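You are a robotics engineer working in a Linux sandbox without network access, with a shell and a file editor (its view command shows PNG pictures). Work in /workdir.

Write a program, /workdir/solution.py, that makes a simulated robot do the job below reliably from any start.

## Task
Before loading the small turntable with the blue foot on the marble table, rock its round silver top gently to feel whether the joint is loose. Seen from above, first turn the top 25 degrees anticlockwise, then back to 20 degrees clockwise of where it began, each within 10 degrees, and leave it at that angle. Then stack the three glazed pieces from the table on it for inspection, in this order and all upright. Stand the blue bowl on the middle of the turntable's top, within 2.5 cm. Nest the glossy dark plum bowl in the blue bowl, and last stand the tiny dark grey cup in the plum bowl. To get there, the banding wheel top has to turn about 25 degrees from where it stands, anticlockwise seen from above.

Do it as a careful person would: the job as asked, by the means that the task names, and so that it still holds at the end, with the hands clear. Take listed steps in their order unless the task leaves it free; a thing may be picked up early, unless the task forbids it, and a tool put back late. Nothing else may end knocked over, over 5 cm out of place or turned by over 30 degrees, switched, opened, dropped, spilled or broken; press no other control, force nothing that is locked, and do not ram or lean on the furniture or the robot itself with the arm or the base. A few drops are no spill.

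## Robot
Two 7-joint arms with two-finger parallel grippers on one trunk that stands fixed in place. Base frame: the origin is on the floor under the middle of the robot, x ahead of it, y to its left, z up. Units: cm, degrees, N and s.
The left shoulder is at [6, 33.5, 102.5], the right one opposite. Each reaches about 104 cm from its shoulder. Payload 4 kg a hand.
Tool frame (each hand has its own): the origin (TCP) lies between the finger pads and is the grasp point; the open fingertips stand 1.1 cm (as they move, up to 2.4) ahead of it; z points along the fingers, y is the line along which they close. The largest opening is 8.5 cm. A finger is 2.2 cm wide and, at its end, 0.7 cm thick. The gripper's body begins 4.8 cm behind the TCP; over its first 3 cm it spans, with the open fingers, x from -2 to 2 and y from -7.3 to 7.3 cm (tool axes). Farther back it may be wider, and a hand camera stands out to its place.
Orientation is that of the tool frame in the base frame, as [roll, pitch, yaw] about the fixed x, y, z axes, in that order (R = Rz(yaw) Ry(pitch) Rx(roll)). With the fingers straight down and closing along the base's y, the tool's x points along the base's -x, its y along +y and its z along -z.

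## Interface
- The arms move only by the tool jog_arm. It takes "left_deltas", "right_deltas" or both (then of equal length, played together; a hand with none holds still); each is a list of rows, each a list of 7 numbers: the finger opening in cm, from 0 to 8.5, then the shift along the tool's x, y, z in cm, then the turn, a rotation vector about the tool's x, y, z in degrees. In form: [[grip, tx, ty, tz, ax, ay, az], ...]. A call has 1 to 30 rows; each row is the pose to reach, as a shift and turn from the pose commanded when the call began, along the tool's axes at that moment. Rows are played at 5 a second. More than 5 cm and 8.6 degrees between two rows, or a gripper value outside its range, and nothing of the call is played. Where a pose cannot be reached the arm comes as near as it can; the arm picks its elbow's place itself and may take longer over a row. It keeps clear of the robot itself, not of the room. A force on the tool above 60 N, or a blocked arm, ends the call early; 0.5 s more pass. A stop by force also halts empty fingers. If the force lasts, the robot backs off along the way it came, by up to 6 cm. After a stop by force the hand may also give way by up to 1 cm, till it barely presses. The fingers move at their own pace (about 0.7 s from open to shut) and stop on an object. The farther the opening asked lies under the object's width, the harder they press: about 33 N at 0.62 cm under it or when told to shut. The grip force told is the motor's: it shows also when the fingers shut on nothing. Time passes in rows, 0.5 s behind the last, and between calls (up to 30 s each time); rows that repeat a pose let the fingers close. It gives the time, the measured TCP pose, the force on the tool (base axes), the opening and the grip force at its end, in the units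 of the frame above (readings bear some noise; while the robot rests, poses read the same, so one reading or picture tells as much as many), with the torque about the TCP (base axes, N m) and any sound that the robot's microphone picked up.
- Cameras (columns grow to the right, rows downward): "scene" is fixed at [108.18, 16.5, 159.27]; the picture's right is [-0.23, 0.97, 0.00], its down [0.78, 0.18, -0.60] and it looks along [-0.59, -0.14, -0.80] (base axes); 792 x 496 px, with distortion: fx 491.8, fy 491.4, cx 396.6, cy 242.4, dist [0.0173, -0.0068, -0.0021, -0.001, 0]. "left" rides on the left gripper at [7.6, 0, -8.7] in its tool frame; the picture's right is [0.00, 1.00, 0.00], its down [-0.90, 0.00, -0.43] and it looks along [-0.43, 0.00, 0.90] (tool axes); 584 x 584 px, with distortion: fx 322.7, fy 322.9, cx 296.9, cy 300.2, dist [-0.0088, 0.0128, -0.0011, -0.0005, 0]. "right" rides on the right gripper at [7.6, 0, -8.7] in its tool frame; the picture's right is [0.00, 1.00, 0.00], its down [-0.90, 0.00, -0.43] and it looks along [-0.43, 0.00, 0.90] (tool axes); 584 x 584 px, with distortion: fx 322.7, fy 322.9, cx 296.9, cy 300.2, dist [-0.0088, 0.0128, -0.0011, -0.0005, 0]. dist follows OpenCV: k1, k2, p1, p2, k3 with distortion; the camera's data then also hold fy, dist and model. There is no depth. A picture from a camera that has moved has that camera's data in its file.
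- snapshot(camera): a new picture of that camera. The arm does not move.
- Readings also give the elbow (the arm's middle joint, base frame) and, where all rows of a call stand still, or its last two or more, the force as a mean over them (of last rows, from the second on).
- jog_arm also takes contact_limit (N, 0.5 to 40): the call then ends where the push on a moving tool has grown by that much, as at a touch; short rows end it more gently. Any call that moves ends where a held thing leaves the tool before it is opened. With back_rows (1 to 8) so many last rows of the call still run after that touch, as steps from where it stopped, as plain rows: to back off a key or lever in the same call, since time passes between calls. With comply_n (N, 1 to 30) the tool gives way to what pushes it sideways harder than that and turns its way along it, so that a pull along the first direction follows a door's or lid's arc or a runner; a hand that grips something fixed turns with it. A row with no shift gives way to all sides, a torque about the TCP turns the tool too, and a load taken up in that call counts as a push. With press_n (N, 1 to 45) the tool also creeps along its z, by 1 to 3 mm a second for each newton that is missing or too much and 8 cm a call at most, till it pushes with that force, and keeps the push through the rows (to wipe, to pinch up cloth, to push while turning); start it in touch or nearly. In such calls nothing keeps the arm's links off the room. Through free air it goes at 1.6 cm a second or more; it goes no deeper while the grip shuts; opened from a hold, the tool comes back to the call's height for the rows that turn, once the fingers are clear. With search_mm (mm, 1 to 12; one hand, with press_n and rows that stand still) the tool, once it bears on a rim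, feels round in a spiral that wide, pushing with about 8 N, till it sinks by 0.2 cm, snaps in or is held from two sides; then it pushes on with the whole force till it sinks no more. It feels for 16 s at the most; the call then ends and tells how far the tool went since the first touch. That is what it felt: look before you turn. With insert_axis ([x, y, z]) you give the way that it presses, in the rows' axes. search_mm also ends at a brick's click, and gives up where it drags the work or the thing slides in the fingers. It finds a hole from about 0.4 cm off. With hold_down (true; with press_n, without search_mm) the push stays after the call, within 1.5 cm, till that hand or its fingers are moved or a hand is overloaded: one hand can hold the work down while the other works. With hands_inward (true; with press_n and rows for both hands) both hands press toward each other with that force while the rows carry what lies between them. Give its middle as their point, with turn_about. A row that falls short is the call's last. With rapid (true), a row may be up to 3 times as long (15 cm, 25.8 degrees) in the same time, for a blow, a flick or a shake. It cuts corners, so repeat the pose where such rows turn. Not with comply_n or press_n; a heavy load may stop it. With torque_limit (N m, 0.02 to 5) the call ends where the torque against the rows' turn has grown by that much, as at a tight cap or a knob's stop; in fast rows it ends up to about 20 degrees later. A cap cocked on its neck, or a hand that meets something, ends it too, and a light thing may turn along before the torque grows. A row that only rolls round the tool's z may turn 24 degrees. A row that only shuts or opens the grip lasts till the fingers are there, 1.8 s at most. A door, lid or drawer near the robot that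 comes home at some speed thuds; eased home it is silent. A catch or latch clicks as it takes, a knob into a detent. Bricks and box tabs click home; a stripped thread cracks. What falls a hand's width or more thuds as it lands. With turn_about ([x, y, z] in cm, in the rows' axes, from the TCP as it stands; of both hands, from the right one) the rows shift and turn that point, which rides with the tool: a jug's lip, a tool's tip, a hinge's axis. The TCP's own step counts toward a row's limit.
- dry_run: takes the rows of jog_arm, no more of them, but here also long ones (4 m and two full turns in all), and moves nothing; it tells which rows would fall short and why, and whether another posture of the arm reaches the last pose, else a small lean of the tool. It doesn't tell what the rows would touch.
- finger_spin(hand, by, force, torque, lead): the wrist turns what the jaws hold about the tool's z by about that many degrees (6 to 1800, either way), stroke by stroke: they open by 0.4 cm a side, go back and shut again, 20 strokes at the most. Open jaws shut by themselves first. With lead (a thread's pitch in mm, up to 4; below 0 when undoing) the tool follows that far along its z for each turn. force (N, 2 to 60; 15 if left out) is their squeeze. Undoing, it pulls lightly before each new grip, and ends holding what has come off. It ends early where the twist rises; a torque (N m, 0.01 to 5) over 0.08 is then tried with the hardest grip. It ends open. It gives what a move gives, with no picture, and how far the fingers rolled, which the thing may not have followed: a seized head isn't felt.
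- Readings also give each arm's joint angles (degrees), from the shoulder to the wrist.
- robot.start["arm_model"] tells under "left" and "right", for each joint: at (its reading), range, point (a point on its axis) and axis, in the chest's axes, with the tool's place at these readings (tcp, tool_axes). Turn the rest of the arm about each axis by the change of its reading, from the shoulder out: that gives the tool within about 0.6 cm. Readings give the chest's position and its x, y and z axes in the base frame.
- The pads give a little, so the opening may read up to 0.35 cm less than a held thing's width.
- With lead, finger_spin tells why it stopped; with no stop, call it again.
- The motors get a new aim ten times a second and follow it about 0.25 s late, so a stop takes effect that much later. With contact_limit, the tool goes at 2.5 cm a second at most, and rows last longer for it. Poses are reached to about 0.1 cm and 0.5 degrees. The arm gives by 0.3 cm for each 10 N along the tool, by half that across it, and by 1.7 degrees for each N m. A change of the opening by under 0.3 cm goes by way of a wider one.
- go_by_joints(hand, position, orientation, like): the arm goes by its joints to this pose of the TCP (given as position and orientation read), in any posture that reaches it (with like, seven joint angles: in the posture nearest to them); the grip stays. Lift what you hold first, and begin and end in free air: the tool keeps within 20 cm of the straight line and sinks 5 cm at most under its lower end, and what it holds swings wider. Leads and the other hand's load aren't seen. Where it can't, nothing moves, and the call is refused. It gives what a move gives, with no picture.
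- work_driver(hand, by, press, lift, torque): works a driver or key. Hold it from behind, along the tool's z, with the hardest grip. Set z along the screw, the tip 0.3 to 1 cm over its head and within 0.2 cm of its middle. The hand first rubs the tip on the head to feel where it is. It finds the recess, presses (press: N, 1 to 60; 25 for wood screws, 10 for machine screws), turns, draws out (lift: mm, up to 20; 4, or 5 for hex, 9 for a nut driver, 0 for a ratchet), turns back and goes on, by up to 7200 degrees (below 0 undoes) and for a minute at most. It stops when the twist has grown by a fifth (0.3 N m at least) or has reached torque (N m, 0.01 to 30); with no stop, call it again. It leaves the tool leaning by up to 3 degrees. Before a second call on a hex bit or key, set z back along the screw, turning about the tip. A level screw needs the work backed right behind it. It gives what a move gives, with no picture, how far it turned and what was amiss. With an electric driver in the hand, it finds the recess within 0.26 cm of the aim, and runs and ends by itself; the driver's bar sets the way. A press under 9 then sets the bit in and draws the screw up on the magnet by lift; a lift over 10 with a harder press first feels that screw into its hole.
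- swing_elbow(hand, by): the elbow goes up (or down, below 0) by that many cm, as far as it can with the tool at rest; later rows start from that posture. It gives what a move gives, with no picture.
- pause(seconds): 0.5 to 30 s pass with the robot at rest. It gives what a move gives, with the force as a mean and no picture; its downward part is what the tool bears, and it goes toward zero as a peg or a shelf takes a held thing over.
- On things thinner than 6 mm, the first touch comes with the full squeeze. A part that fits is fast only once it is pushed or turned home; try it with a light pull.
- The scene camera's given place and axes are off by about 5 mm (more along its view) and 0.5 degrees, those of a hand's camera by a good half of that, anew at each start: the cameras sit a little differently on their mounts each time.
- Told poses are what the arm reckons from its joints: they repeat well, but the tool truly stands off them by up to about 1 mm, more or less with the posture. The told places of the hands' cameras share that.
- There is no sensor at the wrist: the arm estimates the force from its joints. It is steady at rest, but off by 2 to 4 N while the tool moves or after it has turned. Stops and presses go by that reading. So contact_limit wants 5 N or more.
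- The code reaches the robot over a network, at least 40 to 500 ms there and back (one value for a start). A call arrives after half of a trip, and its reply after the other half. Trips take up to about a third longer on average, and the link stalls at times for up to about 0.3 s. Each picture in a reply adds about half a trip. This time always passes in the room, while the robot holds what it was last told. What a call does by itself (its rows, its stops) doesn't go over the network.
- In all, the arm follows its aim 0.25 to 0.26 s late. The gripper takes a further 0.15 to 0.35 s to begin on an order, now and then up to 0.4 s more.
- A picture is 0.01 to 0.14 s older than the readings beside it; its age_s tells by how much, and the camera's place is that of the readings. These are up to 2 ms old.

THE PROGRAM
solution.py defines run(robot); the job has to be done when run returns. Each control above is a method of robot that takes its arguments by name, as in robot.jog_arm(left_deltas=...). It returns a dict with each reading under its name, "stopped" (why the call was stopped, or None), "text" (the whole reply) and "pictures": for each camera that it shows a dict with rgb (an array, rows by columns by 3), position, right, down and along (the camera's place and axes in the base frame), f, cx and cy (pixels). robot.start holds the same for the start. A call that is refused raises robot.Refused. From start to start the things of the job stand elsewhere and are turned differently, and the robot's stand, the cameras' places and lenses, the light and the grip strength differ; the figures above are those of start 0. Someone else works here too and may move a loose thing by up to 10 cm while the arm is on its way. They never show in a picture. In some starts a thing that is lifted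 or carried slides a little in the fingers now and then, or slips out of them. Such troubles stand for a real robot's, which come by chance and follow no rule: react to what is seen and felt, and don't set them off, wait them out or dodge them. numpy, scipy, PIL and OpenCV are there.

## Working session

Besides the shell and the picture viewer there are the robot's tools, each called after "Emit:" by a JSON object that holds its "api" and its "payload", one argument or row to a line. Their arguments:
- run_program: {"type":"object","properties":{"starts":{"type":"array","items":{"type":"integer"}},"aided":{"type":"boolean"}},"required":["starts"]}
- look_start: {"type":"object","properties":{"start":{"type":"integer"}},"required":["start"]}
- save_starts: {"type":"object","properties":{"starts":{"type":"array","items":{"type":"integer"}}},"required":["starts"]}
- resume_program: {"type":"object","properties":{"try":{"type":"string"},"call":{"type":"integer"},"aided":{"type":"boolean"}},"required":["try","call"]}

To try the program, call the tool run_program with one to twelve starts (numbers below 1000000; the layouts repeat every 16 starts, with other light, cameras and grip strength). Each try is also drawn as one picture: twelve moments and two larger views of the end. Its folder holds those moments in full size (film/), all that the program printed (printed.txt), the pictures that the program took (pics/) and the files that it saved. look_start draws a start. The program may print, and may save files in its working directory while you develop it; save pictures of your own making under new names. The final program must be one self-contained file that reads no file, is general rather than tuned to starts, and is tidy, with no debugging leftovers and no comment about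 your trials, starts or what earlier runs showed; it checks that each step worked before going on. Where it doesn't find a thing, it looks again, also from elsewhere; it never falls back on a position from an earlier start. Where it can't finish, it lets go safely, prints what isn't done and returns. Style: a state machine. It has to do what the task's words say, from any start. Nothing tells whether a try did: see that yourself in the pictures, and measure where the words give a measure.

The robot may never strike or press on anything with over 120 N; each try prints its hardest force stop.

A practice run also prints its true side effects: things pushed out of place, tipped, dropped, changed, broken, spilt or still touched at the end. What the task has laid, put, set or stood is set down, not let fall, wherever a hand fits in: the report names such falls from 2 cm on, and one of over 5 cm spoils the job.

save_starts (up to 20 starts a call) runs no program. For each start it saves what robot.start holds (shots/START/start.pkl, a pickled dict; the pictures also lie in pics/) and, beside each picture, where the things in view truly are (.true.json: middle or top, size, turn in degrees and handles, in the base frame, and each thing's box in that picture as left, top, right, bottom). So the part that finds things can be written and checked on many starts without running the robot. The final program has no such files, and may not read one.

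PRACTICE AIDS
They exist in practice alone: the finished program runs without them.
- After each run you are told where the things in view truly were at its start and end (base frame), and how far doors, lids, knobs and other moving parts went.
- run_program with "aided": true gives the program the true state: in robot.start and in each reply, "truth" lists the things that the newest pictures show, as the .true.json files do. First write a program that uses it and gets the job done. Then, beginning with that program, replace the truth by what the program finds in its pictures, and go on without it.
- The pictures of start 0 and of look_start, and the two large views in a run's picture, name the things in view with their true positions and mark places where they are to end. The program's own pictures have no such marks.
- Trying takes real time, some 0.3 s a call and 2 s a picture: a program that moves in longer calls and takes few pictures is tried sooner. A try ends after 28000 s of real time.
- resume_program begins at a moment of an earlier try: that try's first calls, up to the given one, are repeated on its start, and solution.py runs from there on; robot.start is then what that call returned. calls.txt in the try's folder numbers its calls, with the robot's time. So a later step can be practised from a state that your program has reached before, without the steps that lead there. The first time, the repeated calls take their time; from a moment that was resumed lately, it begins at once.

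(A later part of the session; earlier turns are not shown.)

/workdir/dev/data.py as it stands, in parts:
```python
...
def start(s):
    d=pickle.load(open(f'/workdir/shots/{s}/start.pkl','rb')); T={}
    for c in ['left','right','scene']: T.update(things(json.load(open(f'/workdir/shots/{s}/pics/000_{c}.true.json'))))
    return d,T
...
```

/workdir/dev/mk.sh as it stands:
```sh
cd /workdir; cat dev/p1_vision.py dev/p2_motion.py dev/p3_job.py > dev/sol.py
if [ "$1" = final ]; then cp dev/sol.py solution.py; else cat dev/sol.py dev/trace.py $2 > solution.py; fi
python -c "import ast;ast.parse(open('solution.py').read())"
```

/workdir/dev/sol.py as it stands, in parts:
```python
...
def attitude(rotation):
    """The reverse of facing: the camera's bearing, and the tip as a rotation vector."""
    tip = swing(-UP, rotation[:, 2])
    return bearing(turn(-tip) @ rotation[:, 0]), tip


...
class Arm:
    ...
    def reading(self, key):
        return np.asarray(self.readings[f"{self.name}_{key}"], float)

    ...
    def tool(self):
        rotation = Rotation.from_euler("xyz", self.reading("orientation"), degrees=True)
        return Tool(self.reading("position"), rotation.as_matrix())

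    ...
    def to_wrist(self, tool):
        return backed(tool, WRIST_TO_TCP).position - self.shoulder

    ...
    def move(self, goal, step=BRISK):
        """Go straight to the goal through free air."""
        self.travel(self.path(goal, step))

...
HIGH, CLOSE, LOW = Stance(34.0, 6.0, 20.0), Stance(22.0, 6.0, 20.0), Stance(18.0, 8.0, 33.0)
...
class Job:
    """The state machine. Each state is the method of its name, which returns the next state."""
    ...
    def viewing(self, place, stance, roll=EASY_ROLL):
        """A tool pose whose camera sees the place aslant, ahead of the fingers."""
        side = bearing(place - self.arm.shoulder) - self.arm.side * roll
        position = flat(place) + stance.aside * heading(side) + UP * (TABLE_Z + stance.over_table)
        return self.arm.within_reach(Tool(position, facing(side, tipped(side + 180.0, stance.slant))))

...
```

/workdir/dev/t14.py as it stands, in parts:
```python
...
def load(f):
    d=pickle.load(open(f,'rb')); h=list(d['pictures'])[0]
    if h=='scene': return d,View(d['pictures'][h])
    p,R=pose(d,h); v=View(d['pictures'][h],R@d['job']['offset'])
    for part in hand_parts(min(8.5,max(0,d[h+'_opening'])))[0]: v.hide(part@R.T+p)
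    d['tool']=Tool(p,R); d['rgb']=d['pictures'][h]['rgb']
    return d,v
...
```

Emit:
{"api": "run_program", "payload": {
  "starts": [304,305,306,307,308,309,310,311,312,313,314,315]
}}

```text
start 304: the program ran to its end; ended at 219 s after 107 calls; force stops 0; side effects: none; picture: runs/029_start304/film.png
truly, at the start (base frame, cm): banding wheel top middle [60.0, 1.0, 81.7], turned to 90.0 degrees (shut 0.0, open 360.0); glazed bowl middle [56.8, -25.0, 79.1], turned -97.0 degrees; banding wheel plate top [60.0, 1.0, 82.4], turned 180.0 degrees; glazed bowl middle [81.7, -9.6, 78.8], turned -121.0 degrees; glazed bowl top [56.8, -25.0, 76.6], turned -97.0 degrees; glazed cup middle [51.1, 31.0, 78.3], turned 139.0 degrees; plum bowl top [81.7, -9.6, 76.6], turned -121.0 degrees; banding wheel middle [60.0, 1.0, 78.1], turned 90.0 degrees; calliper wing nut middle [50.5, -42.0, 77.4], turned to 0.0 degrees (shut 0.0, open 180.0); calliper leg middle [57.9, -39.7, 76.6], turned to 0.0 degrees (shut 0.0, open 60.0); wooden callipers middle [59.3, -43.8, 76.9], turned -180.0 degrees
truly, at the end (base frame, cm): banding wheel top middle [60.0, 1.0, 81.7], turned to 66.5 degrees (shut 0.0, open 360.0); glazed bowl middle [60.1, 1.1, 85.6], turned -72.0 degrees; banding wheel plate top [60.0, 1.0, 82.4], turned 156.0 degrees; glazed bowl middle [60.1, 1.1, 85.9], turned -77.0 degrees; glazed bowl top [60.1, 1.1, 83.0], turned -72.0 degrees; glazed cup middle [60.2, 1.2, 86.0], turned 119.0 degrees; plum bowl top [60.1, 1.1, 83.6], turned -77.0 degrees; calliper wing nut middle [50.5, -42.0, 77.4], turned to 0.0 degrees (shut 0.0, open 180.0); calliper leg middle [57.9, -39.7, 76.6], turned to 0.0 degrees (shut 0.0, open 60.0);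 wooden callipers middle [59.3, -43.8, 76.9], turned -180.0 degrees; rubber stamp middle [56.0, -60.0, 79.5], turned -90.0 degrees
truly, parts that move: banding wheel top turns from 0 (shut) to 360 (open) degrees: 90 at the start, 63.4 to 114.8 on the way, 66.5 at the end; calliper wing nut turns from 0 (shut) to 180 (open) degrees: 0 at the start, 0 to 0 on the way, 0 at the end; calliper leg turns from 0 (shut) to 60 (open) degrees: 0 at the start, 0 to 0 on the way, 0 at the end; ink pad lid turns from 0 (shut) to 150 (open) degrees: -0 at the start, -0 to -0 on the way, -0 at the end
Done: the top was rocked and stands at -25 degrees, with the pieces stacked on it.

start 305: the program ran to its end; ended at 187 s after 98 calls; force stops 0; side effects: none; picture: runs/029_start305/film.png
truly, at the start (base frame, cm): banding wheel top middle [55.0, 1.0, 81.7], turned to 90.0 degrees (shut 0.0, open 360.0); glazed bowl middle [59.3, -27.8, 79.1], turned 166.0 degrees; banding wheel plate top [55.0, 1.0, 82.4], turned 180.0 degrees; glazed bowl middle [83.7, -14.6, 78.8], turned 72.0 degrees; glazed bowl top [59.3, -27.8, 76.6], turned 166.0 degrees; glazed cup middle [66.3, 38.5, 78.3], turned -79.0 degrees; plum bowl top [83.7, -14.6, 76.6], turned 72.0 degrees; banding wheel middle [55.0, 1.0, 78.1], turned 90.0 degrees; calliper wing nut middle [45.5, -42.0, 77.4], turned to 0.0 degrees (shut 0.0, open 180.0); calliper leg middle [52.9, -39.7, 76.6], turned to 0.0 degrees (shut 0.0, open 60.0); wooden callipers middle [54.3, -43.8, 76.9], turned 180.0 degrees; stirring stick middle [77.9, 22.0, 85.3], turned -177.0 degrees; glaze brush middle [77.1, 23.0, 85.4], turned -174.0 degrees
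truly, at the end (base frame, cm): banding wheel top middle [55.0, 1.0, 81.7], turned to 73.3 degrees (shut 0.0, open 360.0); glazed bowl middle [55.4, 1.1, 85.6], turned -149.0 degrees; banding wheel plate top [55.0, 1.0, 82.4], turned 163.0 degrees; glazed bowl middle [55.4, 1.2, 85.9], turned 111.0 degrees; glazed bowl top [55.4, 1.1, 83.0], turned -149.0 degrees; glazed cup middle [54.9, 0.6, 86.0], turned -111.0 degrees; plum bowl top [55.4, 1.2, 83.6], turned 111.0 degrees; calliper wing nut middle [45.5, -42.0, 77.4], turned to 0.0 degrees (shut 0.0, open 180.0); calliper leg middle [52.9, -39.7, 76.6], turned to 0.0 degrees (shut 0.0, open 60.0); wooden callipers middle [54.3, -43.8, 76.9], turned 180.0 degrees; rubber stamp middle [51.0, -60.0, 79.5], turned -90.0 degrees; wine glass middle [72.0, -51.0, 85.7], turned 180.0 degrees
truly, parts that move: banding wheel top turns from 0 (shut) to 360 (open) degrees: 90 at the start, 69.6 to 112.9 on the way, 73.3 at the end; calliper wing nut turns from 0 (shut) to 180 (open) degrees: 0 at the start, 0 to 0 on the way, 0 at the end; calliper leg turns from 0 (shut) to 60 (open) degrees: 0 at the start, 0 to 0 on the way, 0 at the end; ink pad lid turns from 0 (shut) to 150 (open) degrees: -0 at the start, -0 to -0 on the way, -0 at the end
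Done: the top was rocked and stands at -19 degrees, with the pieces stacked on it.

start 306: the program ran to its end; ended at 244 s after 115 calls; force stops 0; side effects: none; picture: runs/029_start306/film.png
truly, at the start (base frame, cm): banding wheel top middle [50.0, 1.0, 81.7], turned to 90.0 degrees (shut 0.0, open 360.0); glazed bowl middle [62.0, -30.2, 79.1], turned -91.0 degrees; banding wheel plate top [50.0, 1.0, 82.4], turned 180.0 degrees; glazed bowl middle [77.2, -11.1, 78.8], turned 137.0 degrees; glazed bowl top [62.0, -30.2, 76.6], turned -91.0 degrees; glazed cup middle [53.9, 40.4, 78.3], turned -14.0 degrees; plum bowl top [77.2, -11.1, 76.6], turned 137.0 degrees; banding wheel middle [50.0, 1.0, 78.1], turned 90.0 degrees; calliper leg middle [47.9, -39.7, 76.6], turned to 0.0 degrees (shut 0.0, open 60.0); calliper wing nut middle [40.5, -42.0, 77.4], turned to 0.0 degrees (shut 0.0, open 180.0); stirring stick middle [72.9, 22.0, 85.3], turned -177.0 degrees; wooden callipers middle [49.3, -43.8, 76.9], turned 180.0 degrees; glaze brush middle [72.1, 23.0, 85.4], turned -174.0 degrees; glaze jar lid middle [73.0, 37.0, 84.4], turned -90.0 degrees
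truly, at the end (base frame, cm): banding wheel top middle [50.0, 1.0, 81.7], turned to 67.7 degrees (shut 0.0, open 360.0); glazed bowl middle [50.0, 1.0, 85.6], turned -40.0 degrees; banding wheel plate top [50.0, 1.0, 82.4], turned 158.0 degrees; glazed bowl middle [49.8, 0.9, 85.9], turned 177.0 degrees; glazed bowl top [50.0, 1.0, 83.0], turned -40.0 degrees; glazed cup middle [49.9, 0.8, 86.0], turned -53.0 degrees; plum bowl top [49.8, 0.9, 83.6], turned 177.0 degrees; calliper wing nut middle [40.5, -42.0, 77.4], turned to 0.0 degrees (shut 0.0, open 180.0); calliper leg middle [47.9, -39.7, 76.6], turned to 0.0 degrees (shut 0.0, open 60.0); wooden callipers middle [49.3, -43.8, 76.9], turned 180.0 degrees; wine glass middle [67.0, -51.0, 85.7], turned 180.0 degrees; rubber stamp middle [46.0, -60.0, 79.5], turned -90.0 degrees; lid middle [80.0, -41.0, 104.7], turned -100.0 degrees; glaze jar lid middle [73.0, 37.0, 84.4], turned -90.0 degrees; stirring stick middle [72.9, 22.0, 85.3], turned -177.0 degrees; glaze brush middle [72.1, 23.0, 85.4], turned -174.0 degrees
truly, parts that move: banding wheel top turns from 0 (shut) to 360 (open) degrees: 90 at the start, 65.6 to 115.1 on the way, 67.7 at the end; calliper leg turns from 0 (shut) to 60 (open) degrees: 0 at the start, 0 to 0 on the way, 0 at the end; calliper wing nut turns from 0 (shut) to 180 (open) degrees: 0 at the start, 0 to 0 on the way, 0 at the end
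Done: the top was rocked and stands at -25 degrees, with the pieces stacked on it.

start 307: the program ran to its end; ended at 191 s after 97 calls; force stops 0; side effects: none; picture: runs/029_start307/film.png
truly, at the start (base frame, cm): banding wheel top middle [55.0, 6.0, 81.7], turned to 90.0 degrees (shut 0.0, open 360.0); glazed bowl middle [65.0, -23.0, 79.1], turned 180.0 degrees; banding wheel plate top [55.0, 6.0, 82.4], turned 180.0 degrees; glazed bowl middle [74.0, -4.0, 78.8], turned -161.0 degrees; glazed bowl top [65.0, -23.0, 76.6], turned 180.0 degrees; glazed cup middle [69.6, 11.4, 78.3], turned 52.0 degrees; plum bowl top [74.0, -4.0, 76.6], turned -161.0 degrees; calliper leg middle [52.9, -34.7, 76.6], turned to 0.0 degrees (shut 0.0, open 60.0); calliper wing nut middle [45.5, -37.0, 77.4], turned to 0.0 degrees (shut 0.0, open 180.0); wooden callipers middle [54.3, -38.8, 76.9], turned 180.0 degrees; wine glass middle [72.0, -46.0, 85.7], turned 180.0 degrees; lid middle [85.0, -36.0, 104.7], turned -100.0 degrees; banding wheel middle [55.0, 6.0, 78.1], turned 90.0 degrees; rubber stamp middle [51.0, -55.0, 79.5], turned -90.0 degrees; white wine bottle middle [85.0, -36.0, 90.8], turned -100.0 degrees; stirring stick middle [77.9, 27.0, 85.3], turned -177.0 degrees
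truly, at the end (base frame, cm): banding wheel top middle [55.0, 6.0, 81.7], turned to 72.4 degrees (shut 0.0, open 360.0); glazed bowl middle [55.1, 5.9, 85.6], turned -122.0 degrees; banding wheel plate top [55.0, 6.0, 82.4], turned 162.0 degrees; glazed bowl middle [55.0, 5.6, 86.2], turned -143.0 degrees; glazed bowl top [55.1, 5.9, 83.0], turned -122.0 degrees; glazed cup middle [55.1, 5.5, 86.3], turned 46.0 degrees; plum bowl top [55.0, 5.3, 83.9], turned -143.0 degrees; calliper wing nut middle [45.5, -37.0, 77.4], turned to 0.0 degrees (shut 0.0, open 180.0); calliper leg middle [52.9, -34.7, 76.6], turned to 0.0 degrees (shut 0.0, open 60.0); wooden callipers middle [54.3, -38.8, 76.9], turned 180.0 degrees; rubber stamp middle [51.0, -55.0, 79.5], turned -90.0 degrees; wine glass middle [72.0, -46.0, 85.7], turned 180.0 degrees
truly, parts that move: banding wheel top turns from 0 (shut) to 360 (open) degrees: 90 at the start, 69.9 to 116.9 on the way, 72.4 at the end; calliper leg turns from 0 (shut) to 60 (open) degrees: 0 at the start, 0 to 0 on the way, 0 at the end; calliper wing nut turns from 0 (shut) to 180 (open) degrees: 0 at the start, 0 to 0 on the way, 0 at the end
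Done: the top was rocked and stands at -19 degrees, with the pieces stacked on it.

start 308: the program ran to its end; ended at 226 s after 115 calls; force stops 0; side effects: none; picture: runs/029_start308/film.png
truly, at the start (base frame, cm): banding wheel top middle [55.0, 6.0, 81.7], turned to 90.0 degrees (shut 0.0, open 360.0); glazed bowl middle [54.4, -24.0, 79.1], turned -92.0 degrees; banding wheel plate top [55.0, 6.0, 82.4], turned 180.0 degrees; glazed bowl middle [76.8, -8.0, 78.8], turned 43.0 degrees; glazed bowl top [54.4, -24.0, 76.6], turned -92.0 degrees; glazed cup middle [51.7, 43.9, 78.3], turned -2.0 degrees; plum bowl top [76.8, -8.0, 76.6], turned 43.0 degrees; calliper leg middle [52.9, -34.7, 76.6], turned to 0.0 degrees (shut 0.0, open 60.0); banding wheel middle [55.0, 6.0, 78.1], turned 90.0 degrees; stirring stick middle [77.9, 27.0, 85.3], turned -177.0 degrees; calliper wing nut middle [45.5, -37.0, 77.4], turned to 0.0 degrees (shut 0.0, open 180.0); glaze brush middle [77.1, 28.0, 85.4], turned -174.0 degrees; glaze jar lid middle [78.0, 42.0, 84.4], turned -90.0 degrees; wooden callipers middle [54.3, -38.8, 76.9], turned 180.0 degrees; glaze jar middle [78.0, 42.0, 80.4], turned -90.0 degrees; brush beaker middle [80.0, 28.0, 80.8], turned 180.0 degrees
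truly, at the end (base frame, cm): banding wheel top middle [55.0, 6.0, 81.7], turned to 68.7 degrees (shut 0.0, open 360.0); glazed bowl middle [55.0, 5.7, 85.6], turned -4.0 degrees; banding wheel plate top [55.0, 6.0, 82.4], turned 159.0 degrees; glazed bowl middle [55.0, 5.5, 85.9], turned 104.0 degrees; glazed bowl top [55.0, 5.7, 83.0], turned -4.0 degrees; glazed cup middle [54.7, 5.4, 86.0], turned -51.0 degrees; plum bowl top [55.0, 5.5, 83.6], turned 104.0 degrees; calliper wing nut middle [45.5, -37.0, 77.4], turned to 0.0 degrees (shut 0.0, open 180.0); calliper leg middle [52.9, -34.7, 76.6], turned to 0.0 degrees (shut 0.0, open 60.0); wooden callipers middle [54.3, -38.8, 76.9], turned 180.0 degrees; rubber stamp middle [51.0, -55.0, 79.5], turned -90.0 degrees; wine glass middle [72.0, -46.0, 85.7], turned 180.0 degrees
truly, parts that move: banding wheel top turns from 0 (shut) to 360 (open) degrees: 90 at the start, 68.5 to 115.1 on the way, 68.7 at the end; calliper leg turns from 0 (shut) to 60 (open) degrees: 0 at the start, 0 to 0 on the way, 0 at the end; calliper wing nut turns from 0 (shut) to 180 (open) degrees: 0 at the start, 0 to 0 on the way, 0 at the end
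Not done: confirm that the top has kept its angle.
Not done: stand the blue bowl on the middle of the turntable.
Not done: nest the plum bowl in the blue bowl.
Not done: stand the cup in the plum bowl.
The last trouble was that the left arm did not get where it should: it fell short.

start 309: the program ran to its end; ended at 239 s after 106 calls; force stops 0; side effects: none; picture: runs/029_start309/film.png
truly, at the start (base frame, cm): banding wheel top middle [55.0, -4.0, 81.7], turned to 90.0 degrees (shut 0.0, open 360.0); glazed bowl middle [65.7, -31.6, 79.1], turned -170.0 degrees; banding wheel plate top [55.0, -4.0, 82.4], turned 180.0 degrees; glazed bowl middle [85.2, -21.9, 78.8], turned 56.0 degrees; glazed bowl top [65.7, -31.6, 76.6], turned -170.0 degrees; glazed cup middle [62.3, 29.5, 78.3], turned -58.0 degrees; plum bowl top [85.2, -21.9, 76.6], turned 56.0 degrees; banding wheel middle [55.0, -4.0, 78.1], turned 90.0 degrees; calliper wing nut middle [45.5, -47.0, 77.4], turned to 0.0 degrees (shut 0.0, open 180.0); calliper leg middle [52.9, -44.7, 76.6], turned to 0.0 degrees (shut 0.0, open 60.0); wooden callipers middle [54.3, -48.8, 76.9], turned 180.0 degrees; stirring stick middle [77.9, 17.0, 85.3], turned -177.0 degrees; glaze brush middle [77.1, 18.0, 85.4], turned -174.0 degrees; lid middle [85.0, -46.0, 104.7], turned -100.0 degrees; wine glass middle [72.0, -56.0, 85.7], turned 180.0 degrees; brush beaker middle [80.0, 18.0, 80.8], turned 180.0 degrees
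truly, at the end (base frame, cm): banding wheel top middle [55.0, -4.0, 81.7], turned to 69.5 degrees (shut 0.0, open 360.0); glazed bowl middle [55.1, -4.1, 85.6], turned -93.0 degrees; banding wheel plate top [55.0, -4.0, 82.4], turned 160.0 degrees; glazed bowl middle [55.2, -4.1, 85.9], turned 127.0 degrees; glazed bowl top [55.1, -4.1, 83.0], turned -93.0 degrees; glazed cup middle [55.2, -4.2, 86.0], turned -88.0 degrees; plum bowl top [55.2, -4.1, 83.6], turned 127.0 degrees; calliper wing nut middle [45.5, -47.0, 77.4], turned to 0.0 degrees (shut 0.0, open 180.0); calliper leg middle [52.9, -44.7, 76.6], turned to 0.0 degrees (shut 0.0, open 60.0); wooden callipers middle [54.3, -48.8, 76.9], turned 180.0 degrees; unfired clay bowl middle [55.0, 62.0, 78.7], turned 180.0 degrees; wine glass middle [72.0, -56.0, 85.7], turned 180.0 degrees; rubber stamp middle [51.0, -65.0, 79.5], turned -90.0 degrees
truly, parts that move: banding wheel top turns from 0 (shut) to 360 (open) degrees: 90 at the start, 69.3 to 115.3 on the way, 69.5 at the end; calliper wing nut turns from 0 (shut) to 180 (open) degrees: 0 at the start, 0 to 0 on the way, 0 at the end; calliper leg turns from 0 (shut) to 60 (open) degrees: 0 at the start, 0 to 0 on the way, 0 at the end
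Done: the top was rocked and stands at -23 degrees, with the pieces stacked on it.

start 310: the program ran to its end; ended at 184 s after 97 calls; force stops 0; side effects: none; picture: runs/029_start310/film.png
truly, at the start (base frame, cm): banding wheel top middle [55.0, -4.0, 81.7], turned to 90.0 degrees (shut 0.0, open 360.0); glazed bowl middle [62.4, -34.1, 79.1], turned -6.0 degrees; banding wheel plate top [55.0, -4.0, 82.4], turned 180.0 degrees; glazed bowl middle [83.7, -12.1, 78.8], turned -132.0 degrees; glazed bowl top [62.4, -34.1, 76.6], turned -6.0 degrees; glazed cup middle [56.3, 32.9, 78.3], turned 157.0 degrees; plum bowl top [83.7, -12.1, 76.6], turned -132.0 degrees; banding wheel middle [55.0, -4.0, 78.1], turned 90.0 degrees; stirring stick middle [77.9, 17.0, 85.3], turned -177.0 degrees; glaze brush middle [77.1, 18.0, 85.4], turned -174.0 degrees; calliper wing nut middle [45.5, -47.0, 77.4], turned to 0.0 degrees (shut 0.0, open 180.0); calliper leg middle [52.9, -44.7, 76.6], turned to 0.0 degrees (shut 0.0, open 60.0); glaze jar lid middle [78.0, 32.0, 84.4], turned -90.0 degrees; brush beaker middle [80.0, 18.0, 80.8], turned -180.0 degrees
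truly, at the end (base frame, cm): banding wheel top middle [55.0, -4.0, 81.7], turned to 68.4 degrees (shut 0.0, open 360.0); glazed bowl middle [55.2, -3.9, 85.6], turned 30.0 degrees; banding wheel plate top [55.0, -4.0, 82.4], turned 158.0 degrees; glazed bowl middle [55.0, -4.0, 85.9], turned -79.0 degrees; glazed bowl top [55.2, -3.9, 83.0], turned 30.0 degrees; glazed cup middle [54.9, -4.1, 86.0], turned 117.0 degrees; plum bowl top [55.0, -4.0, 83.6], turned -79.0 degrees; calliper wing nut middle [45.5, -47.0, 77.4], turned to 0.0 degrees (shut 0.0, open 180.0); calliper leg middle [52.9, -44.7, 76.6], turned to 0.0 degrees (shut 0.0, open 60.0); wooden callipers middle [54.3, -48.8, 76.9], turned -180.0 degrees; unfired clay bowl middle [55.0, 62.0, 78.7], turned -180.0 degrees; wine glass middle [72.0, -56.0, 85.7], turned -180.0 degrees; rubber stamp middle [51.0, -65.0, 79.5], turned -90.0 degrees
truly, parts that move: banding wheel top turns from 0 (shut) to 360 (open) degrees: 90 at the start, 68.2 to 115.6 on the way, 68.4 at the end; calliper wing nut turns from 0 (shut) to 180 (open) degrees: 0 at the start, 0 to 0 on the way, 0 at the end; calliper leg turns from 0 (shut) to 60 (open) degrees: 0 at the start, 0 to 0 on the way, 0 at the end
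Done: the top was rocked and stands at -24 degrees, with the pieces stacked on it.

start 311: the program ran to its end; ended at 204 s after 99 calls; force stops 0; side effects: none; picture: runs/029_start311/film.png
truly, at the start (base frame, cm): banding wheel top middle [55.0, 1.0, 81.7], turned to 90.0 degrees (shut 0.0, open 360.0); glazed bowl middle [48.2, -28.0, 79.1], turned -83.0 degrees; banding wheel plate top [55.0, 1.0, 82.4], turned 180.0 degrees; glazed bowl middle [67.9, -16.1, 78.8], turned -5.0 degrees; glazed bowl top [48.2, -28.0, 76.6], turned -83.0 degrees; glazed cup middle [54.2, 31.8, 78.3], turned -112.0 degrees; plum bowl top [67.9, -16.1, 76.6], turned -5.0 degrees; calliper leg middle [52.9, -39.7, 76.6], turned to 0.0 degrees (shut 0.0, open 60.0); calliper wing nut middle [45.5, -42.0, 77.4], turned to 0.0 degrees (shut 0.0, open 180.0); banding wheel middle [55.0, 1.0, 78.1], turned 90.0 degrees; wooden callipers middle [54.3, -43.8, 76.9], turned 180.0 degrees; wine glass middle [72.0, -51.0, 85.7], turned 180.0 degrees; stirring stick middle [77.9, 22.0, 85.3], turned -177.0 degrees; glaze brush middle [77.1, 23.0, 85.4], turned -174.0 degrees; white wine bottle middle [85.0, -41.0, 90.8], turned -100.0 degrees
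truly, at the end (base frame, cm): banding wheel top middle [55.0, 1.0, 81.7], turned to 71.9 degrees (shut 0.0, open 360.0); glazed bowl middle [55.3, 1.1, 85.6], turned -55.0 degrees; banding wheel plate top [55.0, 1.0, 82.4], turned 162.0 degrees; glazed bowl middle [55.3, 1.1, 85.9], turned 25.0 degrees; glazed bowl top [55.3, 1.1, 83.0], turned -55.0 degrees; glazed cup middle [55.5, 1.1, 86.0], turned -147.0 degrees; plum bowl top [55.3, 1.1, 83.6], turned 25.0 degrees; calliper wing nut middle [45.5, -42.0, 77.4], turned to 0.0 degrees (shut 0.0, open 180.0); calliper leg middle [52.9, -39.7, 76.6], turned to 0.0 degrees (shut 0.0, open 60.0); wooden callipers middle [54.3, -43.8, 76.9], turned 180.0 degrees; rubber stamp middle [51.0, -60.0, 79.5], turned -90.0 degrees; wine glass middle [72.0, -51.0, 85.7], turned 180.0 degrees
truly, parts that move: banding wheel top turns from 0 (shut) to 360 (open) degrees: 90 at the start, 70 to 115.1 on the way, 71.9 at the end; calliper leg turns from 0 (shut) to 60 (open) degrees: 0 at the start, 0 to 0 on the way, 0 at the end; calliper wing nut turns from 0 (shut) to 180 (open) degrees: 0 at the start, 0 to 0 on the way, 0 at the end
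Done: the top was rocked and stands at -20 degrees, with the pieces stacked on it.

start 312: the program ran to its end; ended at 194 s after 105 calls; force stops 0; side effects: none; picture: runs/029_start312/film.png
truly, at the start (base frame, cm): banding wheel top middle [60.0, 6.0, 81.7], turned to 90.0 degrees (shut 0.0, open 360.0); glazed bowl middle [65.7, -26.5, 79.1], turned -96.0 degrees; banding wheel plate top [60.0, 6.0, 82.4], turned 180.0 degrees; glazed bowl middle [85.1, -4.4, 78.8], turned -41.0 degrees; glazed bowl top [65.7, -26.5, 76.6], turned -96.0 degrees; glazed cup middle [66.0, 32.1, 78.3], turned -3.0 degrees; plum bowl top [85.1, -4.4, 76.6], turned -41.0 degrees; calliper leg middle [57.9, -34.7, 76.6], turned to 0.0 degrees (shut 0.0, open 60.0); banding wheel middle [60.0, 6.0, 78.1], turned 90.0 degrees; calliper wing nut middle [50.5, -37.0, 77.4], turned to 0.0 degrees (shut 0.0, open 180.0); wooden callipers middle [59.3, -38.8, 76.9], turned 180.0 degrees; wine glass middle [77.0, -46.0, 85.7], turned 180.0 degrees; lid middle [90.0, -36.0, 104.7], turned -100.0 degrees
truly, at the end (base frame, cm): banding wheel top middle [60.0, 6.0, 81.7], turned to 68.9 degrees (shut 0.0, open 360.0); glazed bowl middle [60.0, 5.8, 85.6], turned -46.0 degrees; banding wheel plate top [60.0, 6.0, 82.4], turned 159.0 degrees; glazed bowl middle [59.8, 5.7, 85.9], turned -10.0 degrees; glazed bowl top [60.0, 5.8, 83.0], turned -46.0 degrees; glazed cup middle [59.7, 5.6, 86.0], turned -28.0 degrees; plum bowl top [59.8, 5.7, 83.6], turned -10.0 degrees; calliper wing nut middle [50.5, -37.0, 77.4], turned to 0.0 degrees (shut 0.0, open 180.0); calliper leg middle [57.9, -34.7, 76.6], turned to 0.0 degrees (shut 0.0, open 60.0); wooden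 callipers middle [59.3, -38.8, 76.9], turned 180.0 degrees; rubber stamp middle [56.0, -55.0, 79.5], turned -90.0 degrees; wine glass middle [77.0, -46.0, 85.7], turned 180.0 degrees
truly, parts that move: banding wheel top turns from 0 (shut) to 360 (open) degrees: 90 at the start, 68.4 to 115 on the way, 68.9 at the end; calliper leg turns from 0 (shut) to 60 (open) degrees: 0 at the start, 0 to 0 on the way, 0 at the end; calliper wing nut turns from 0 (shut) to 180 (open) degrees: 0 at the start, 0 to 0 on the way, 0 at the end
Done: the top was rocked and stands at -23 degrees, with the pieces stacked on it.

start 313: the program ran to its end; ended at 214 s after 99 calls; force stops 0; side effects: none; picture: runs/029_start313/film.png
truly, at the start (base frame, cm): banding wheel top middle [60.0, 1.0, 81.7], turned to 90.0 degrees (shut 0.0, open 360.0); glazed bowl middle [75.6, -31.7, 79.1], turned -88.0 degrees; banding wheel plate top [60.0, 1.0, 82.4], turned 180.0 degrees; glazed bowl middle [80.0, -8.5, 78.8], turned -42.0 degrees; glazed bowl top [75.6, -31.7, 76.6], turned -88.0 degrees; glazed cup middle [76.0, 12.3, 78.3], turned -156.0 degrees; plum bowl top [80.0, -8.5, 76.6], turned -42.0 degrees; calliper wing nut middle [50.5, -42.0, 77.4], turned to 0.0 degrees (shut 0.0, open 180.0); calliper leg middle [57.9, -39.7, 76.6], turned to 0.0 degrees (shut 0.0, open 60.0); wooden callipers middle [59.3, -43.8, 76.9], turned 180.0 degrees; banding wheel middle [60.0, 1.0, 78.1], turned 90.0 degrees; wine glass middle [77.0, -51.0, 85.7], turned 180.0 degrees; rubber stamp middle [56.0, -60.0, 79.5], turned -90.0 degrees
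truly, at the end (base frame, cm): banding wheel top middle [60.0, 1.0, 81.7], turned to 67.2 degrees (shut 0.0, open 360.0); glazed bowl middle [60.1, 0.9, 85.6], turned -5.0 degrees; banding wheel plate top [60.0, 1.0, 82.4], turned 157.0 degrees; glazed bowl middle [59.9, 0.8, 85.9], turned -42.0 degrees; glazed bowl top [60.1, 0.9, 83.0], turned -5.0 degrees; glazed cup middle [59.6, 0.7, 86.0], turned 74.0 degrees; plum bowl top [59.9, 0.8, 83.6], turned -42.0 degrees; calliper wing nut middle [50.5, -42.0, 77.4], turned to 0.0 degrees (shut 0.0, open 180.0); calliper leg middle [57.9, -39.7, 76.6], turned to 0.0 degrees (shut 0.0, open 60.0); wooden callipers middle [59.3, -43.8, 76.9], turned 180.0 degrees; rubber stamp middle [56.0, -60.0, 79.5], turned -90.0 degrees
truly, parts that move: banding wheel top turns from 0 (shut) to 360 (open) degrees: 90 at the start, 66.7 to 115.3 on the way, 67.2 at the end; calliper wing nut turns from 0 (shut) to 180 (open) degrees: 0 at the start, 0 to 0 on the way, 0 at the end; calliper leg turns from 0 (shut) to 60 (open) degrees: 0 at the start, 0 to 0 on the way, 0 at the end
Done: the top was rocked and stands at -25 degrees, with the pieces stacked on it.

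start 314: the program ran to its end; ended at 181 s after 98 calls; force stops 0; side effects: none; picture: runs/029_start314/film.png
truly, at the start (base frame, cm): banding wheel top middle [50.0, 1.0, 81.7], turned to 90.0 degrees (shut 0.0, open 360.0); glazed bowl middle [60.0, -28.0, 79.1], turned -180.0 degrees; banding wheel plate top [50.0, 1.0, 82.4], turned 180.0 degrees; glazed bowl middle [80.1, -11.2, 78.8], turned 36.0 degrees; glazed bowl top [60.0, -28.0, 76.6], turned -180.0 degrees; glazed cup middle [45.6, 48.4, 78.3], turned 116.0 degrees; plum bowl top [80.1, -11.2, 76.6], turned 36.0 degrees; stirring stick middle [72.9, 22.0, 85.3], turned -177.0 degrees; glaze brush middle [72.1, 23.0, 85.4], turned -174.0 degrees; glaze jar lid middle [73.0, 37.0, 84.4], turned -90.0 degrees; brush beaker middle [75.0, 23.0, 80.8], turned -180.0 degrees; banding wheel middle [50.0, 1.0, 78.1], turned 90.0 degrees; glaze jar middle [73.0, 37.0, 80.4], turned -90.0 degrees; calliper leg middle [47.9, -39.7, 76.6], turned to 0.0 degrees (shut 0.0, open 60.0); calliper wing nut middle [40.5, -42.0, 77.4], turned to 0.0 degrees (shut 0.0, open 180.0); bisque tile middle [70.0, 52.0, 76.4], turned -176.0 degrees
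truly, at the end (base frame, cm): banding wheel top middle [50.0, 1.0, 81.7], turned to 69.3 degrees (shut 0.0, open 360.0); glazed bowl middle [50.2, 1.0, 85.6], turned -128.0 degrees; banding wheel plate top [50.0, 1.0, 82.4], turned 159.0 degrees; glazed bowl middle [50.0, 0.9, 85.9], turned 89.0 degrees; glazed bowl top [50.2, 1.0, 83.0], turned -128.0 degrees; glazed cup middle [49.6, 0.8, 86.0], turned 62.0 degrees; plum bowl top [50.0, 0.9, 83.6], turned 89.0 degrees; calliper wing nut middle [40.5, -42.0, 77.4], turned to 0.0 degrees (shut 0.0, open 180.0); calliper leg middle [47.9, -39.7, 76.6], turned to 0.0 degrees (shut 0.0, open 60.0); wooden callipers middle [49.3, -43.8, 76.9], turned -180.0 degrees; wine glass middle [67.0, -51.0, 85.7], turned -180.0 degrees; rubber stamp middle [46.0, -60.0, 79.5], turned -90.0 degrees; glaze jar lid middle [73.0, 37.0, 84.4], turned -90.0 degrees; stirring stick middle [72.9, 22.0, 85.3], turned -177.0 degrees; glaze brush middle [72.1, 23.0, 85.4], turned -174.0 degrees; glaze jar middle [73.0, 37.0, 80.4], turned -90.0 degrees
truly, parts that move: banding wheel top turns from 0 (shut) to 360 (open) degrees: 90 at the start, 68.8 to 114.6 on the way, 69.3 at the end; calliper leg turns from 0 (shut) to 60 (open) degrees: 0 at the start, 0 to 0 on the way, 0 at the end; calliper wing nut turns from 0 (shut) to 180 (open) degrees: 0 at the start, 0 to 0 on the way, 0 at the end
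Done: the top was rocked and stands at -23 degrees, with the pieces stacked on it.

start 315: the program ran to its end; ended at 200 s after 100 calls; force stops 0; side effects: none; picture: runs/029_start315/film.png
truly, at the start (base frame, cm): banding wheel top middle [55.0, 1.0, 81.7], turned to 90.0 degrees (shut 0.0, open 360.0); glazed bowl middle [51.7, -27.9, 79.1], turned -172.0 degrees; banding wheel plate top [55.0, 1.0, 82.4], turned 180.0 degrees; glazed bowl middle [79.5, -16.0, 78.8], turned 156.0 degrees; glazed bowl top [51.7, -27.9, 76.6], turned -172.0 degrees; glazed cup middle [67.0, 4.2, 78.3], turned -83.0 degrees; plum bowl top [79.5, -16.0, 76.6], turned 156.0 degrees; calliper wing nut middle [45.5, -42.0, 77.4], turned to 0.0 degrees (shut 0.0, open 180.0); calliper leg middle [52.9, -39.7, 76.6], turned to 0.0 degrees (shut 0.0, open 60.0); wooden callipers middle [54.3, -43.8, 76.9], turned 180.0 degrees; wine glass middle [72.0, -51.0, 85.7], turned 180.0 degrees; banding wheel middle [55.0, 1.0, 78.1], turned 90.0 degrees; lid middle [85.0, -41.0, 104.7], turned -100.0 degrees; rubber stamp middle [51.0, -60.0, 79.5], turned -90.0 degrees; stirring stick middle [77.9, 22.0, 85.3], turned -177.0 degrees; white wine bottle middle [85.0, -41.0, 90.8], turned -100.0 degrees
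truly, at the end (base frame, cm): banding wheel top middle [55.0, 1.0, 81.7], turned to 70.2 degrees (shut 0.0, open 360.0); glazed bowl middle [55.1, 0.9, 85.6], turned -74.0 degrees; banding wheel plate top [55.0, 1.0, 82.4], turned 160.0 degrees; glazed bowl middle [55.1, 0.9, 85.9], turned -154.0 degrees; glazed bowl top [55.1, 0.9, 83.0], turned -74.0 degrees; glazed cup middle [55.4, 0.9, 86.0], turned -153.0 degrees; plum bowl top [55.1, 0.9, 83.6], turned -154.0 degrees; calliper wing nut middle [45.5, -42.0, 77.4], turned to 0.0 degrees (shut 0.0, open 180.0); calliper leg middle [52.9, -39.7, 76.6], turned to 0.0 degrees (shut 0.0, open 60.0); wooden callipers middle [54.3, -43.8, 76.9], turned 180.0 degrees; rubber stamp middle [51.0, -60.0, 79.5], turned -90.0 degrees; wine glass middle [72.0, -51.0, 85.7], turned 180.0 degrees
truly, parts that move: banding wheel top turns from 0 (shut) to 360 (open) degrees: 90 at the start, 69.6 to 115.7 on the way, 70.2 at the end; calliper wing nut turns from 0 (shut) to 180 (open) degrees: 0 at the start, 0 to 0 on the way, 0 at the end; calliper leg turns from 0 (shut) to 60 (open) degrees: 0 at the start, 0 to 0 on the way, 0 at the end
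Done: the top was rocked and stands at -22 degrees, with the pieces stacked on it.
```

```bash
cd /workdir; ls runs/029_start308 runs/029_start308/pics | head -70; tail -30 runs/029_start308/calls.txt | cut -c1-400
```

```text
runs/029_start308:
calls.txt
film
film.png
pics
printed.txt
solution.py

runs/029_start308/pics:
000_left.json
000_left.png
000_right.json
000_right.png
000_scene.json
000_scene.png
004_scene.json
004_scene.png
006_left.json
006_left.png
009_left.json
009_left.png
020_left.json
020_left.png
031_left.json
031_left.png
032_scene.json
032_scene.png
036_right.json
036_right.png
040_right.json
040_right.png
044_scene.json
044_scene.png
047_right.json
047_right.png
051_right.json
051_right.png
054_right.json
054_right.png
057_right.json
057_right.png
060_right.json
060_right.png
063_right.json
063_right.png
065_right.json
065_right.png
073_right.json
073_right.png
074_scene.json
074_scene.png
076_right.json
076_right.png
080_right.json
080_right.png
082_right.json
082_right.png
086_right.json
086_right.png
088_right.json
088_right.png
091_right.json
091_right.png
093_right.json
093_right.png
100_right.json
100_right.png
101_right.json
101_right.png
102_scene.json
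86 171.4 s snapshot
87 175.0 s jog_arm
88 175.2 s snapshot
89 177.2 s jog_arm
90 179.2 s jog_arm
91 179.4 s snapshot
92 182.8 s jog_arm
93 183.0 s snapshot
94 188.2 s jog_arm
95 190.7 s jog_arm
96 190.9 s snapshot
97 193.8 s jog_arm
98 194.0 s snapshot
99 199.2 s jog_arm
100 202.3 s jog_arm
101 204.4 s jog_arm
102 207.3 s jog_arm
103 208.4 s jog_arm
104 210.3 s jog_arm
105 213.0 s jog_arm
106 214.0 s jog_arm
107 215.5 s jog_arm
108 216.3 s jog_arm
109 217.2 s jog_arm
110 218.2 s jog_arm
111 219.1 s jog_arm
112 219.9 s jog_arm
113 220.8 s jog_arm
114 221.7 s jog_arm
115 225.8 s jog_arm
```

View /workdir/runs/029_start308/film.png

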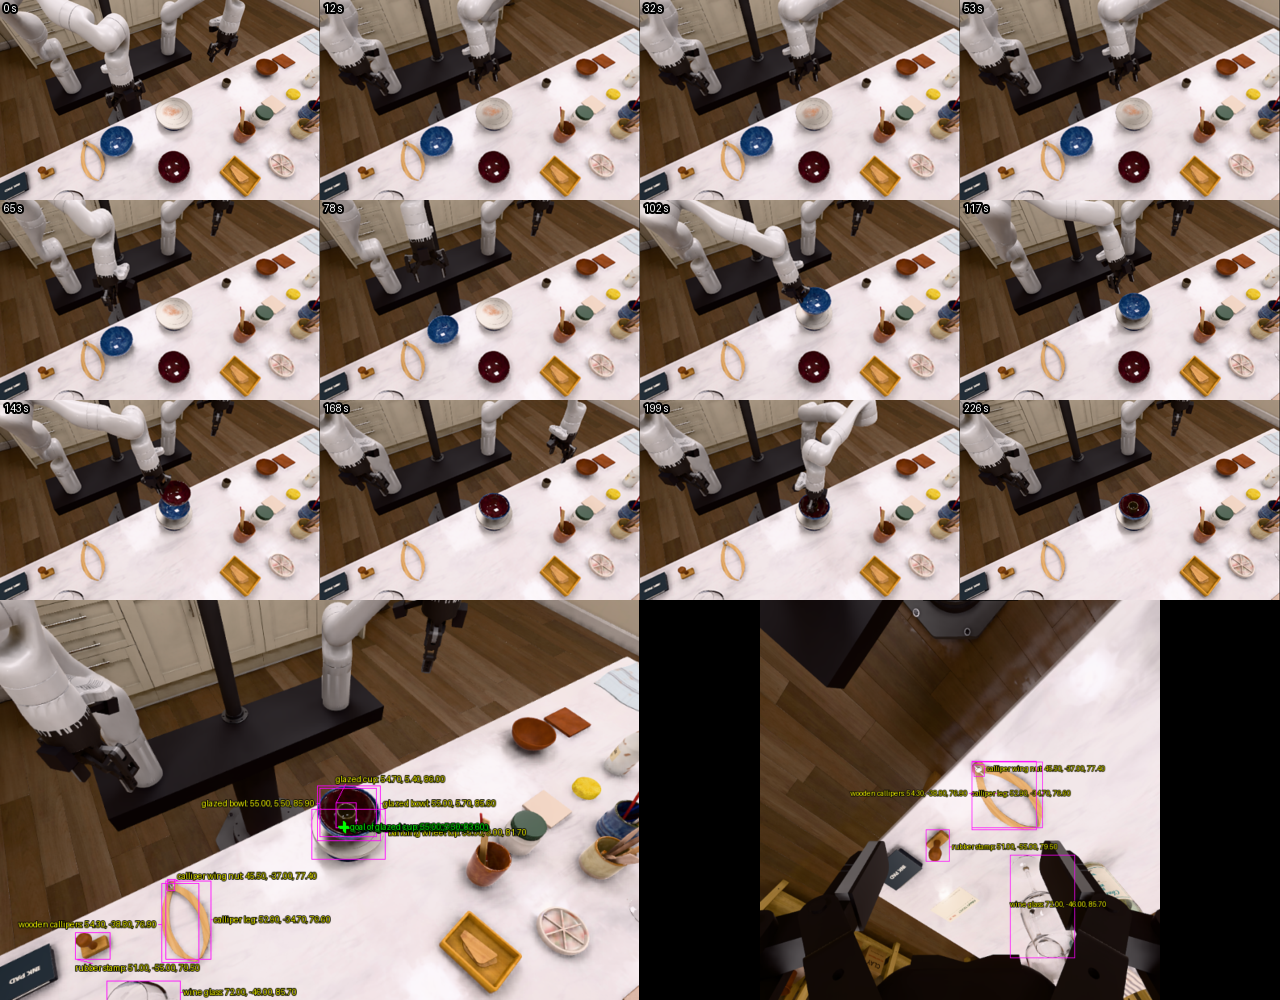

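```bash
cd /workdir; cat > dev/probe308.py <<'E'

def run(robot):
    st = robot.start
    st['pictures'] = {}
    for h in ('left','right'): st['pictures'][h] = robot.snapshot(camera=h)['pictures'][h]
    j = Job(robot); a = j.arm
    print('J', a.reading('joint angles'), 'elbow', a.reading('elbow'), a.tool.position, attitude(a.tool.rotation), 'roll', a.roll(a.tool))
    j.wheel = np.array([55.0, 6.0, 82.4])
    for roll in (90,):
        g = j.viewing(j.wheel, CLOSE, roll)
        print('goal', g.position, attitude(g.rotation), 'roll', a.roll(g), 'stretch', np.linalg.norm(a.to_wrist(g)))
        for k in range(3):
            try: a.move(g)
            except Snag as e: print('snag', e)
            print(a.readings['text'][:1500] if k == 0 else '')
            print('J', a.reading('joint angles'), 'elbow', a.reading('elbow'), a.tool.position, attitude(a.tool.rotation))
        o = a.tool
        row = [8.5, *map(float, (g.position - o.position) @ o.rotation), *map(float, Rotation.from_matrix(o.rotation.T @ g.rotation).as_rotvec(degrees=True))]
        print(robot.dry_run(left_deltas=[row])['text'])
E
bash dev/mk.sh dev dev/probe308.py; python - <<'E'
import pickle
d=pickle.load(open('/workdir/shots/4/start.pkl','rb'))
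for h in('left','right'):
    m=d['arm_model'][h]; print(h,{k:(v if k!='joints' else None) for k,v in m.items()} if isinstance(m,dict) else m)
    for j in m.get('joints',[]): print(j)
E
```

```text
left {'at': [-38.86, 26.9, -68.5, 88.77, 25.35, 81.57, 148.79], 'range': [[-175.0, 175.0], [-126.0, 126.0], [-175.0, 175.0], [2.0, 145.0], [-175.0, 175.0], [-117.0, 117.0], [-175.0, 175.0]], 'point': [[6.0, 33.0, -12.84], [5.66, 33.42, 0.0], [12.68, 39.89, 18.76], [19.82, 45.34, 37.79], [37.18, 34.13, 35.0], [46.13, 28.68, 33.45], [46.15, 28.71, 16.71]], 'axis': [[0.0, 0.0, -1.0], [-0.6274, 0.7787, 0.0], [0.3523, 0.2839, 0.8918], [0.4162, 0.806, -0.421], [0.8456, -0.5132, -0.1466], [0.5192, 0.8547, 0.0028], [0.0015, 0.0024, -1.0]], 'slides': [False, False, False, False, False, False, False], 'tcp': [46.17, 28.74, 2.5], 'tool_axes': [[-1.0, 0.0012, -0.0015], [0.0012, 1.0, 0.0024], [0.0015, 0.0024, -1.0]]}
right {'at': [1.71, 16.9, -33.51, 77.55, 9.19, 88.18, 145.55], 'range': [[-175.0, 175.0], [-126.0, 126.0], [-175.0, 175.0], [2.0, 145.0], [-175.0, 175.0], [-117.0, 117.0], [-175.0, 175.0]], 'point': [[6.0, -33.0, -12.84], [6.02, -33.54, 0.0], [12.15, -33.99, 20.13], [17.91, -33.29, 40.36], [34.76, -21.01, 39.83], [43.49, -15.03, 39.51], [43.49, -14.99, 22.76]], 'axis': [[0.0, 0.0, 1.0], [-0.0298, 0.9996, 0.0], [-0.2905, -0.0087, -0.9568], [-0.5528, 0.8177, 0.1605], [-0.8253, -0.5639, 0.0304], [-0.5641, 0.8257, 0.0009], [-0.0006, -0.0015, 1.0]], 'slides': [False, False, False, False, False, False, False], 'tcp': [43.5, -14.97, 8.56], 'tool_axes': [[-1.0, 0.0018, -0.0006], [0.0018, 1.0, 0.0015], [0.0006, 0.0015, -1.0]]}
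```

Emit:
{"api": "resume_program", "payload": {
  "try": "029_start308",
  "call": 103
}}

```text
start 308: the program ran to its end; ended at 213 s after 6 calls; force stops 0; side effects: none; picture: runs/030_start308/film.png
truly, at the start (base frame, cm): banding wheel top middle [55.0, 6.0, 81.7], turned to 90.0 degrees (shut 0.0, open 360.0); glazed bowl middle [54.4, -24.0, 79.1], turned -92.0 degrees; banding wheel plate top [55.0, 6.0, 82.4], turned 180.0 degrees; glazed bowl middle [76.8, -8.0, 78.8], turned 43.0 degrees; glazed bowl top [54.4, -24.0, 76.6], turned -92.0 degrees; glazed cup middle [51.7, 43.9, 78.3], turned -2.0 degrees; plum bowl top [76.8, -8.0, 76.6], turned 43.0 degrees; calliper leg middle [52.9, -34.7, 76.6], turned to 0.0 degrees (shut 0.0, open 60.0); banding wheel middle [55.0, 6.0, 78.1], turned 90.0 degrees; stirring stick middle [77.9, 27.0, 85.3], turned -177.0 degrees; calliper wing nut middle [45.5, -37.0, 77.4], turned to 0.0 degrees (shut 0.0, open 180.0); glaze brush middle [77.1, 28.0, 85.4], turned -174.0 degrees; glaze jar lid middle [78.0, 42.0, 84.4], turned -90.0 degrees; wooden callipers middle [54.3, -38.8, 76.9], turned 180.0 degrees; glaze jar middle [78.0, 42.0, 80.4], turned -90.0 degrees; brush beaker middle [80.0, 28.0, 80.8], turned 180.0 degrees
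truly, at the end (base frame, cm): banding wheel top middle [55.0, 6.0, 81.7], turned to 68.7 degrees (shut 0.0, open 360.0); glazed bowl middle [55.0, 5.7, 85.6], turned -4.0 degrees; banding wheel plate top [55.0, 6.0, 82.4], turned 159.0 degrees; glazed bowl middle [55.0, 5.5, 85.9], turned 104.0 degrees; glazed bowl top [55.0, 5.7, 83.0], turned -4.0 degrees; glazed cup middle [54.7, 5.4, 86.0], turned -51.0 degrees; plum bowl top [55.0, 5.5, 83.6], turned 104.0 degrees; banding wheel middle [55.0, 6.0, 78.1], turned 90.0 degrees; stirring stick middle [77.9, 27.0, 85.3], turned -177.0 degrees; calliper wing nut middle [45.5, -37.0, 77.4], turned to 0.0 degrees (shut 0.0, open 180.0); glaze brush middle [77.1, 28.0, 85.4], turned -174.0 degrees; calliper leg middle [52.9, -34.7, 76.6], turned to 0.0 degrees (shut 0.0, open 60.0); brush beaker middle [80.0, 28.0, 80.8], turned 180.0 degrees; wooden callipers middle [54.3, -38.8, 76.9], turned 180.0 degrees; rubber stamp middle [51.0, -55.0, 79.5], turned -90.0 degrees; wine glass middle [72.0, -46.0, 85.7], turned 180.0 degrees
truly, parts that move: banding wheel top turns from 0 (shut) to 360 (open) degrees: 90 at the start, 68.5 to 115.1 on the way, 68.7 at the end; calliper leg turns from 0 (shut) to 60 (open) degrees: 0 at the start, 0 to 0 on the way, 0 at the end; calliper wing nut turns from 0 (shut) to 180 (open) degrees: 0 at the start, 0 to 0 on the way, 0 at the end
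J [175.5 -64.7  93.9  74.3  65.3  93.4  69.2] elbow [ 43.71  34.79 121.  ] [54.75  5.51 92.45] (-138.70069814322025, array([ 0.45, -0.67,  0.  ])) roll 108.43781586664682
goal [52.06  0.77 98.  ] (-119.30220748213867, array([17.44, -9.79,  0.  ])) roll 73.55489182012525 stretch 63.53485186660341
snag the left arm did not get where it should: it fell short
time_s: 210.4
left_position: [54.79, 5.6, 92.52]
left_orientation: [-179.9, 0.7, -138.2]
left_contact_force: [-0.3, -0.5, 1.0]
left_moment: [0.21, -0.18, -0.13]
left_opening: 8.52
left_gripper_force: 0.0
left_joint angles: [175.4, -64.6, 93.9, 74.2, 65.3, 93.5, 68.9]
left_elbow: [43.72, 34.8, 121.11]
left hand out of reach, approached as far as the arm can: row 1 (row 1: joint 1 at its end (1 is at the shoulder); short by 0.7 cm and 2.0 degrees)
right_position: [40.15, -36.01, 110.0]
right_orientation: [179.8, 0.0, 135.1]
right_contact_force: [0.3, 0.0, 1.1]
right_moment: [0.25, 0.15, 0.0]
right_opening: 8.52
right_gripper_force: 0.0
right_joint angles: [-67.4, 21.4, -86.3, 90.8, 21.4, 87.7, 115.7]
right_elbow: [10.59, -47.1, 141.89]
left joints allow a turn about the tool's z of: [110.0, -240.0]
chest position: [0.0, 0.01, 102.48]
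chest axes: [[1.0, 0.0, 0.0], [0.0, 1.0, 0.0], [0.0, 0.0, 1.0]]
J [175.4 -64.6  93.9  74.2  65.3  93.5  68.9] elbow [ 43.72  34.8  121.11] [54.79  5.6  92.52] (-138.20061087299163, array([ 0.39, -0.59,  0.  ]))
snag the left arm did not get where it should: it fell short

J [175.1 -64.4  93.8  74.8  65.4  93.   68.1] elbow [ 43.61  34.99 121.2 ] [54.77  5.62 92.59] (-137.7039270964851, array([ 0.24, -1.  ,  0.  ]))
snag the left arm did not get where it should: it fell short

J [175.3 -64.2  94.   74.4  65.4  93.2  67.9] elbow [ 43.6   34.91 121.39] [54.9   5.64 92.77] (-137.3052362123876, array([ 0.45, -1.22,  0.  ]))
left hand would fall short: row 1 (row 1: joint 1 at its end (1 is at the shoulder); short by 7.7 cm and 26.0 degrees; another posture of the arm reaches the last pose)
```

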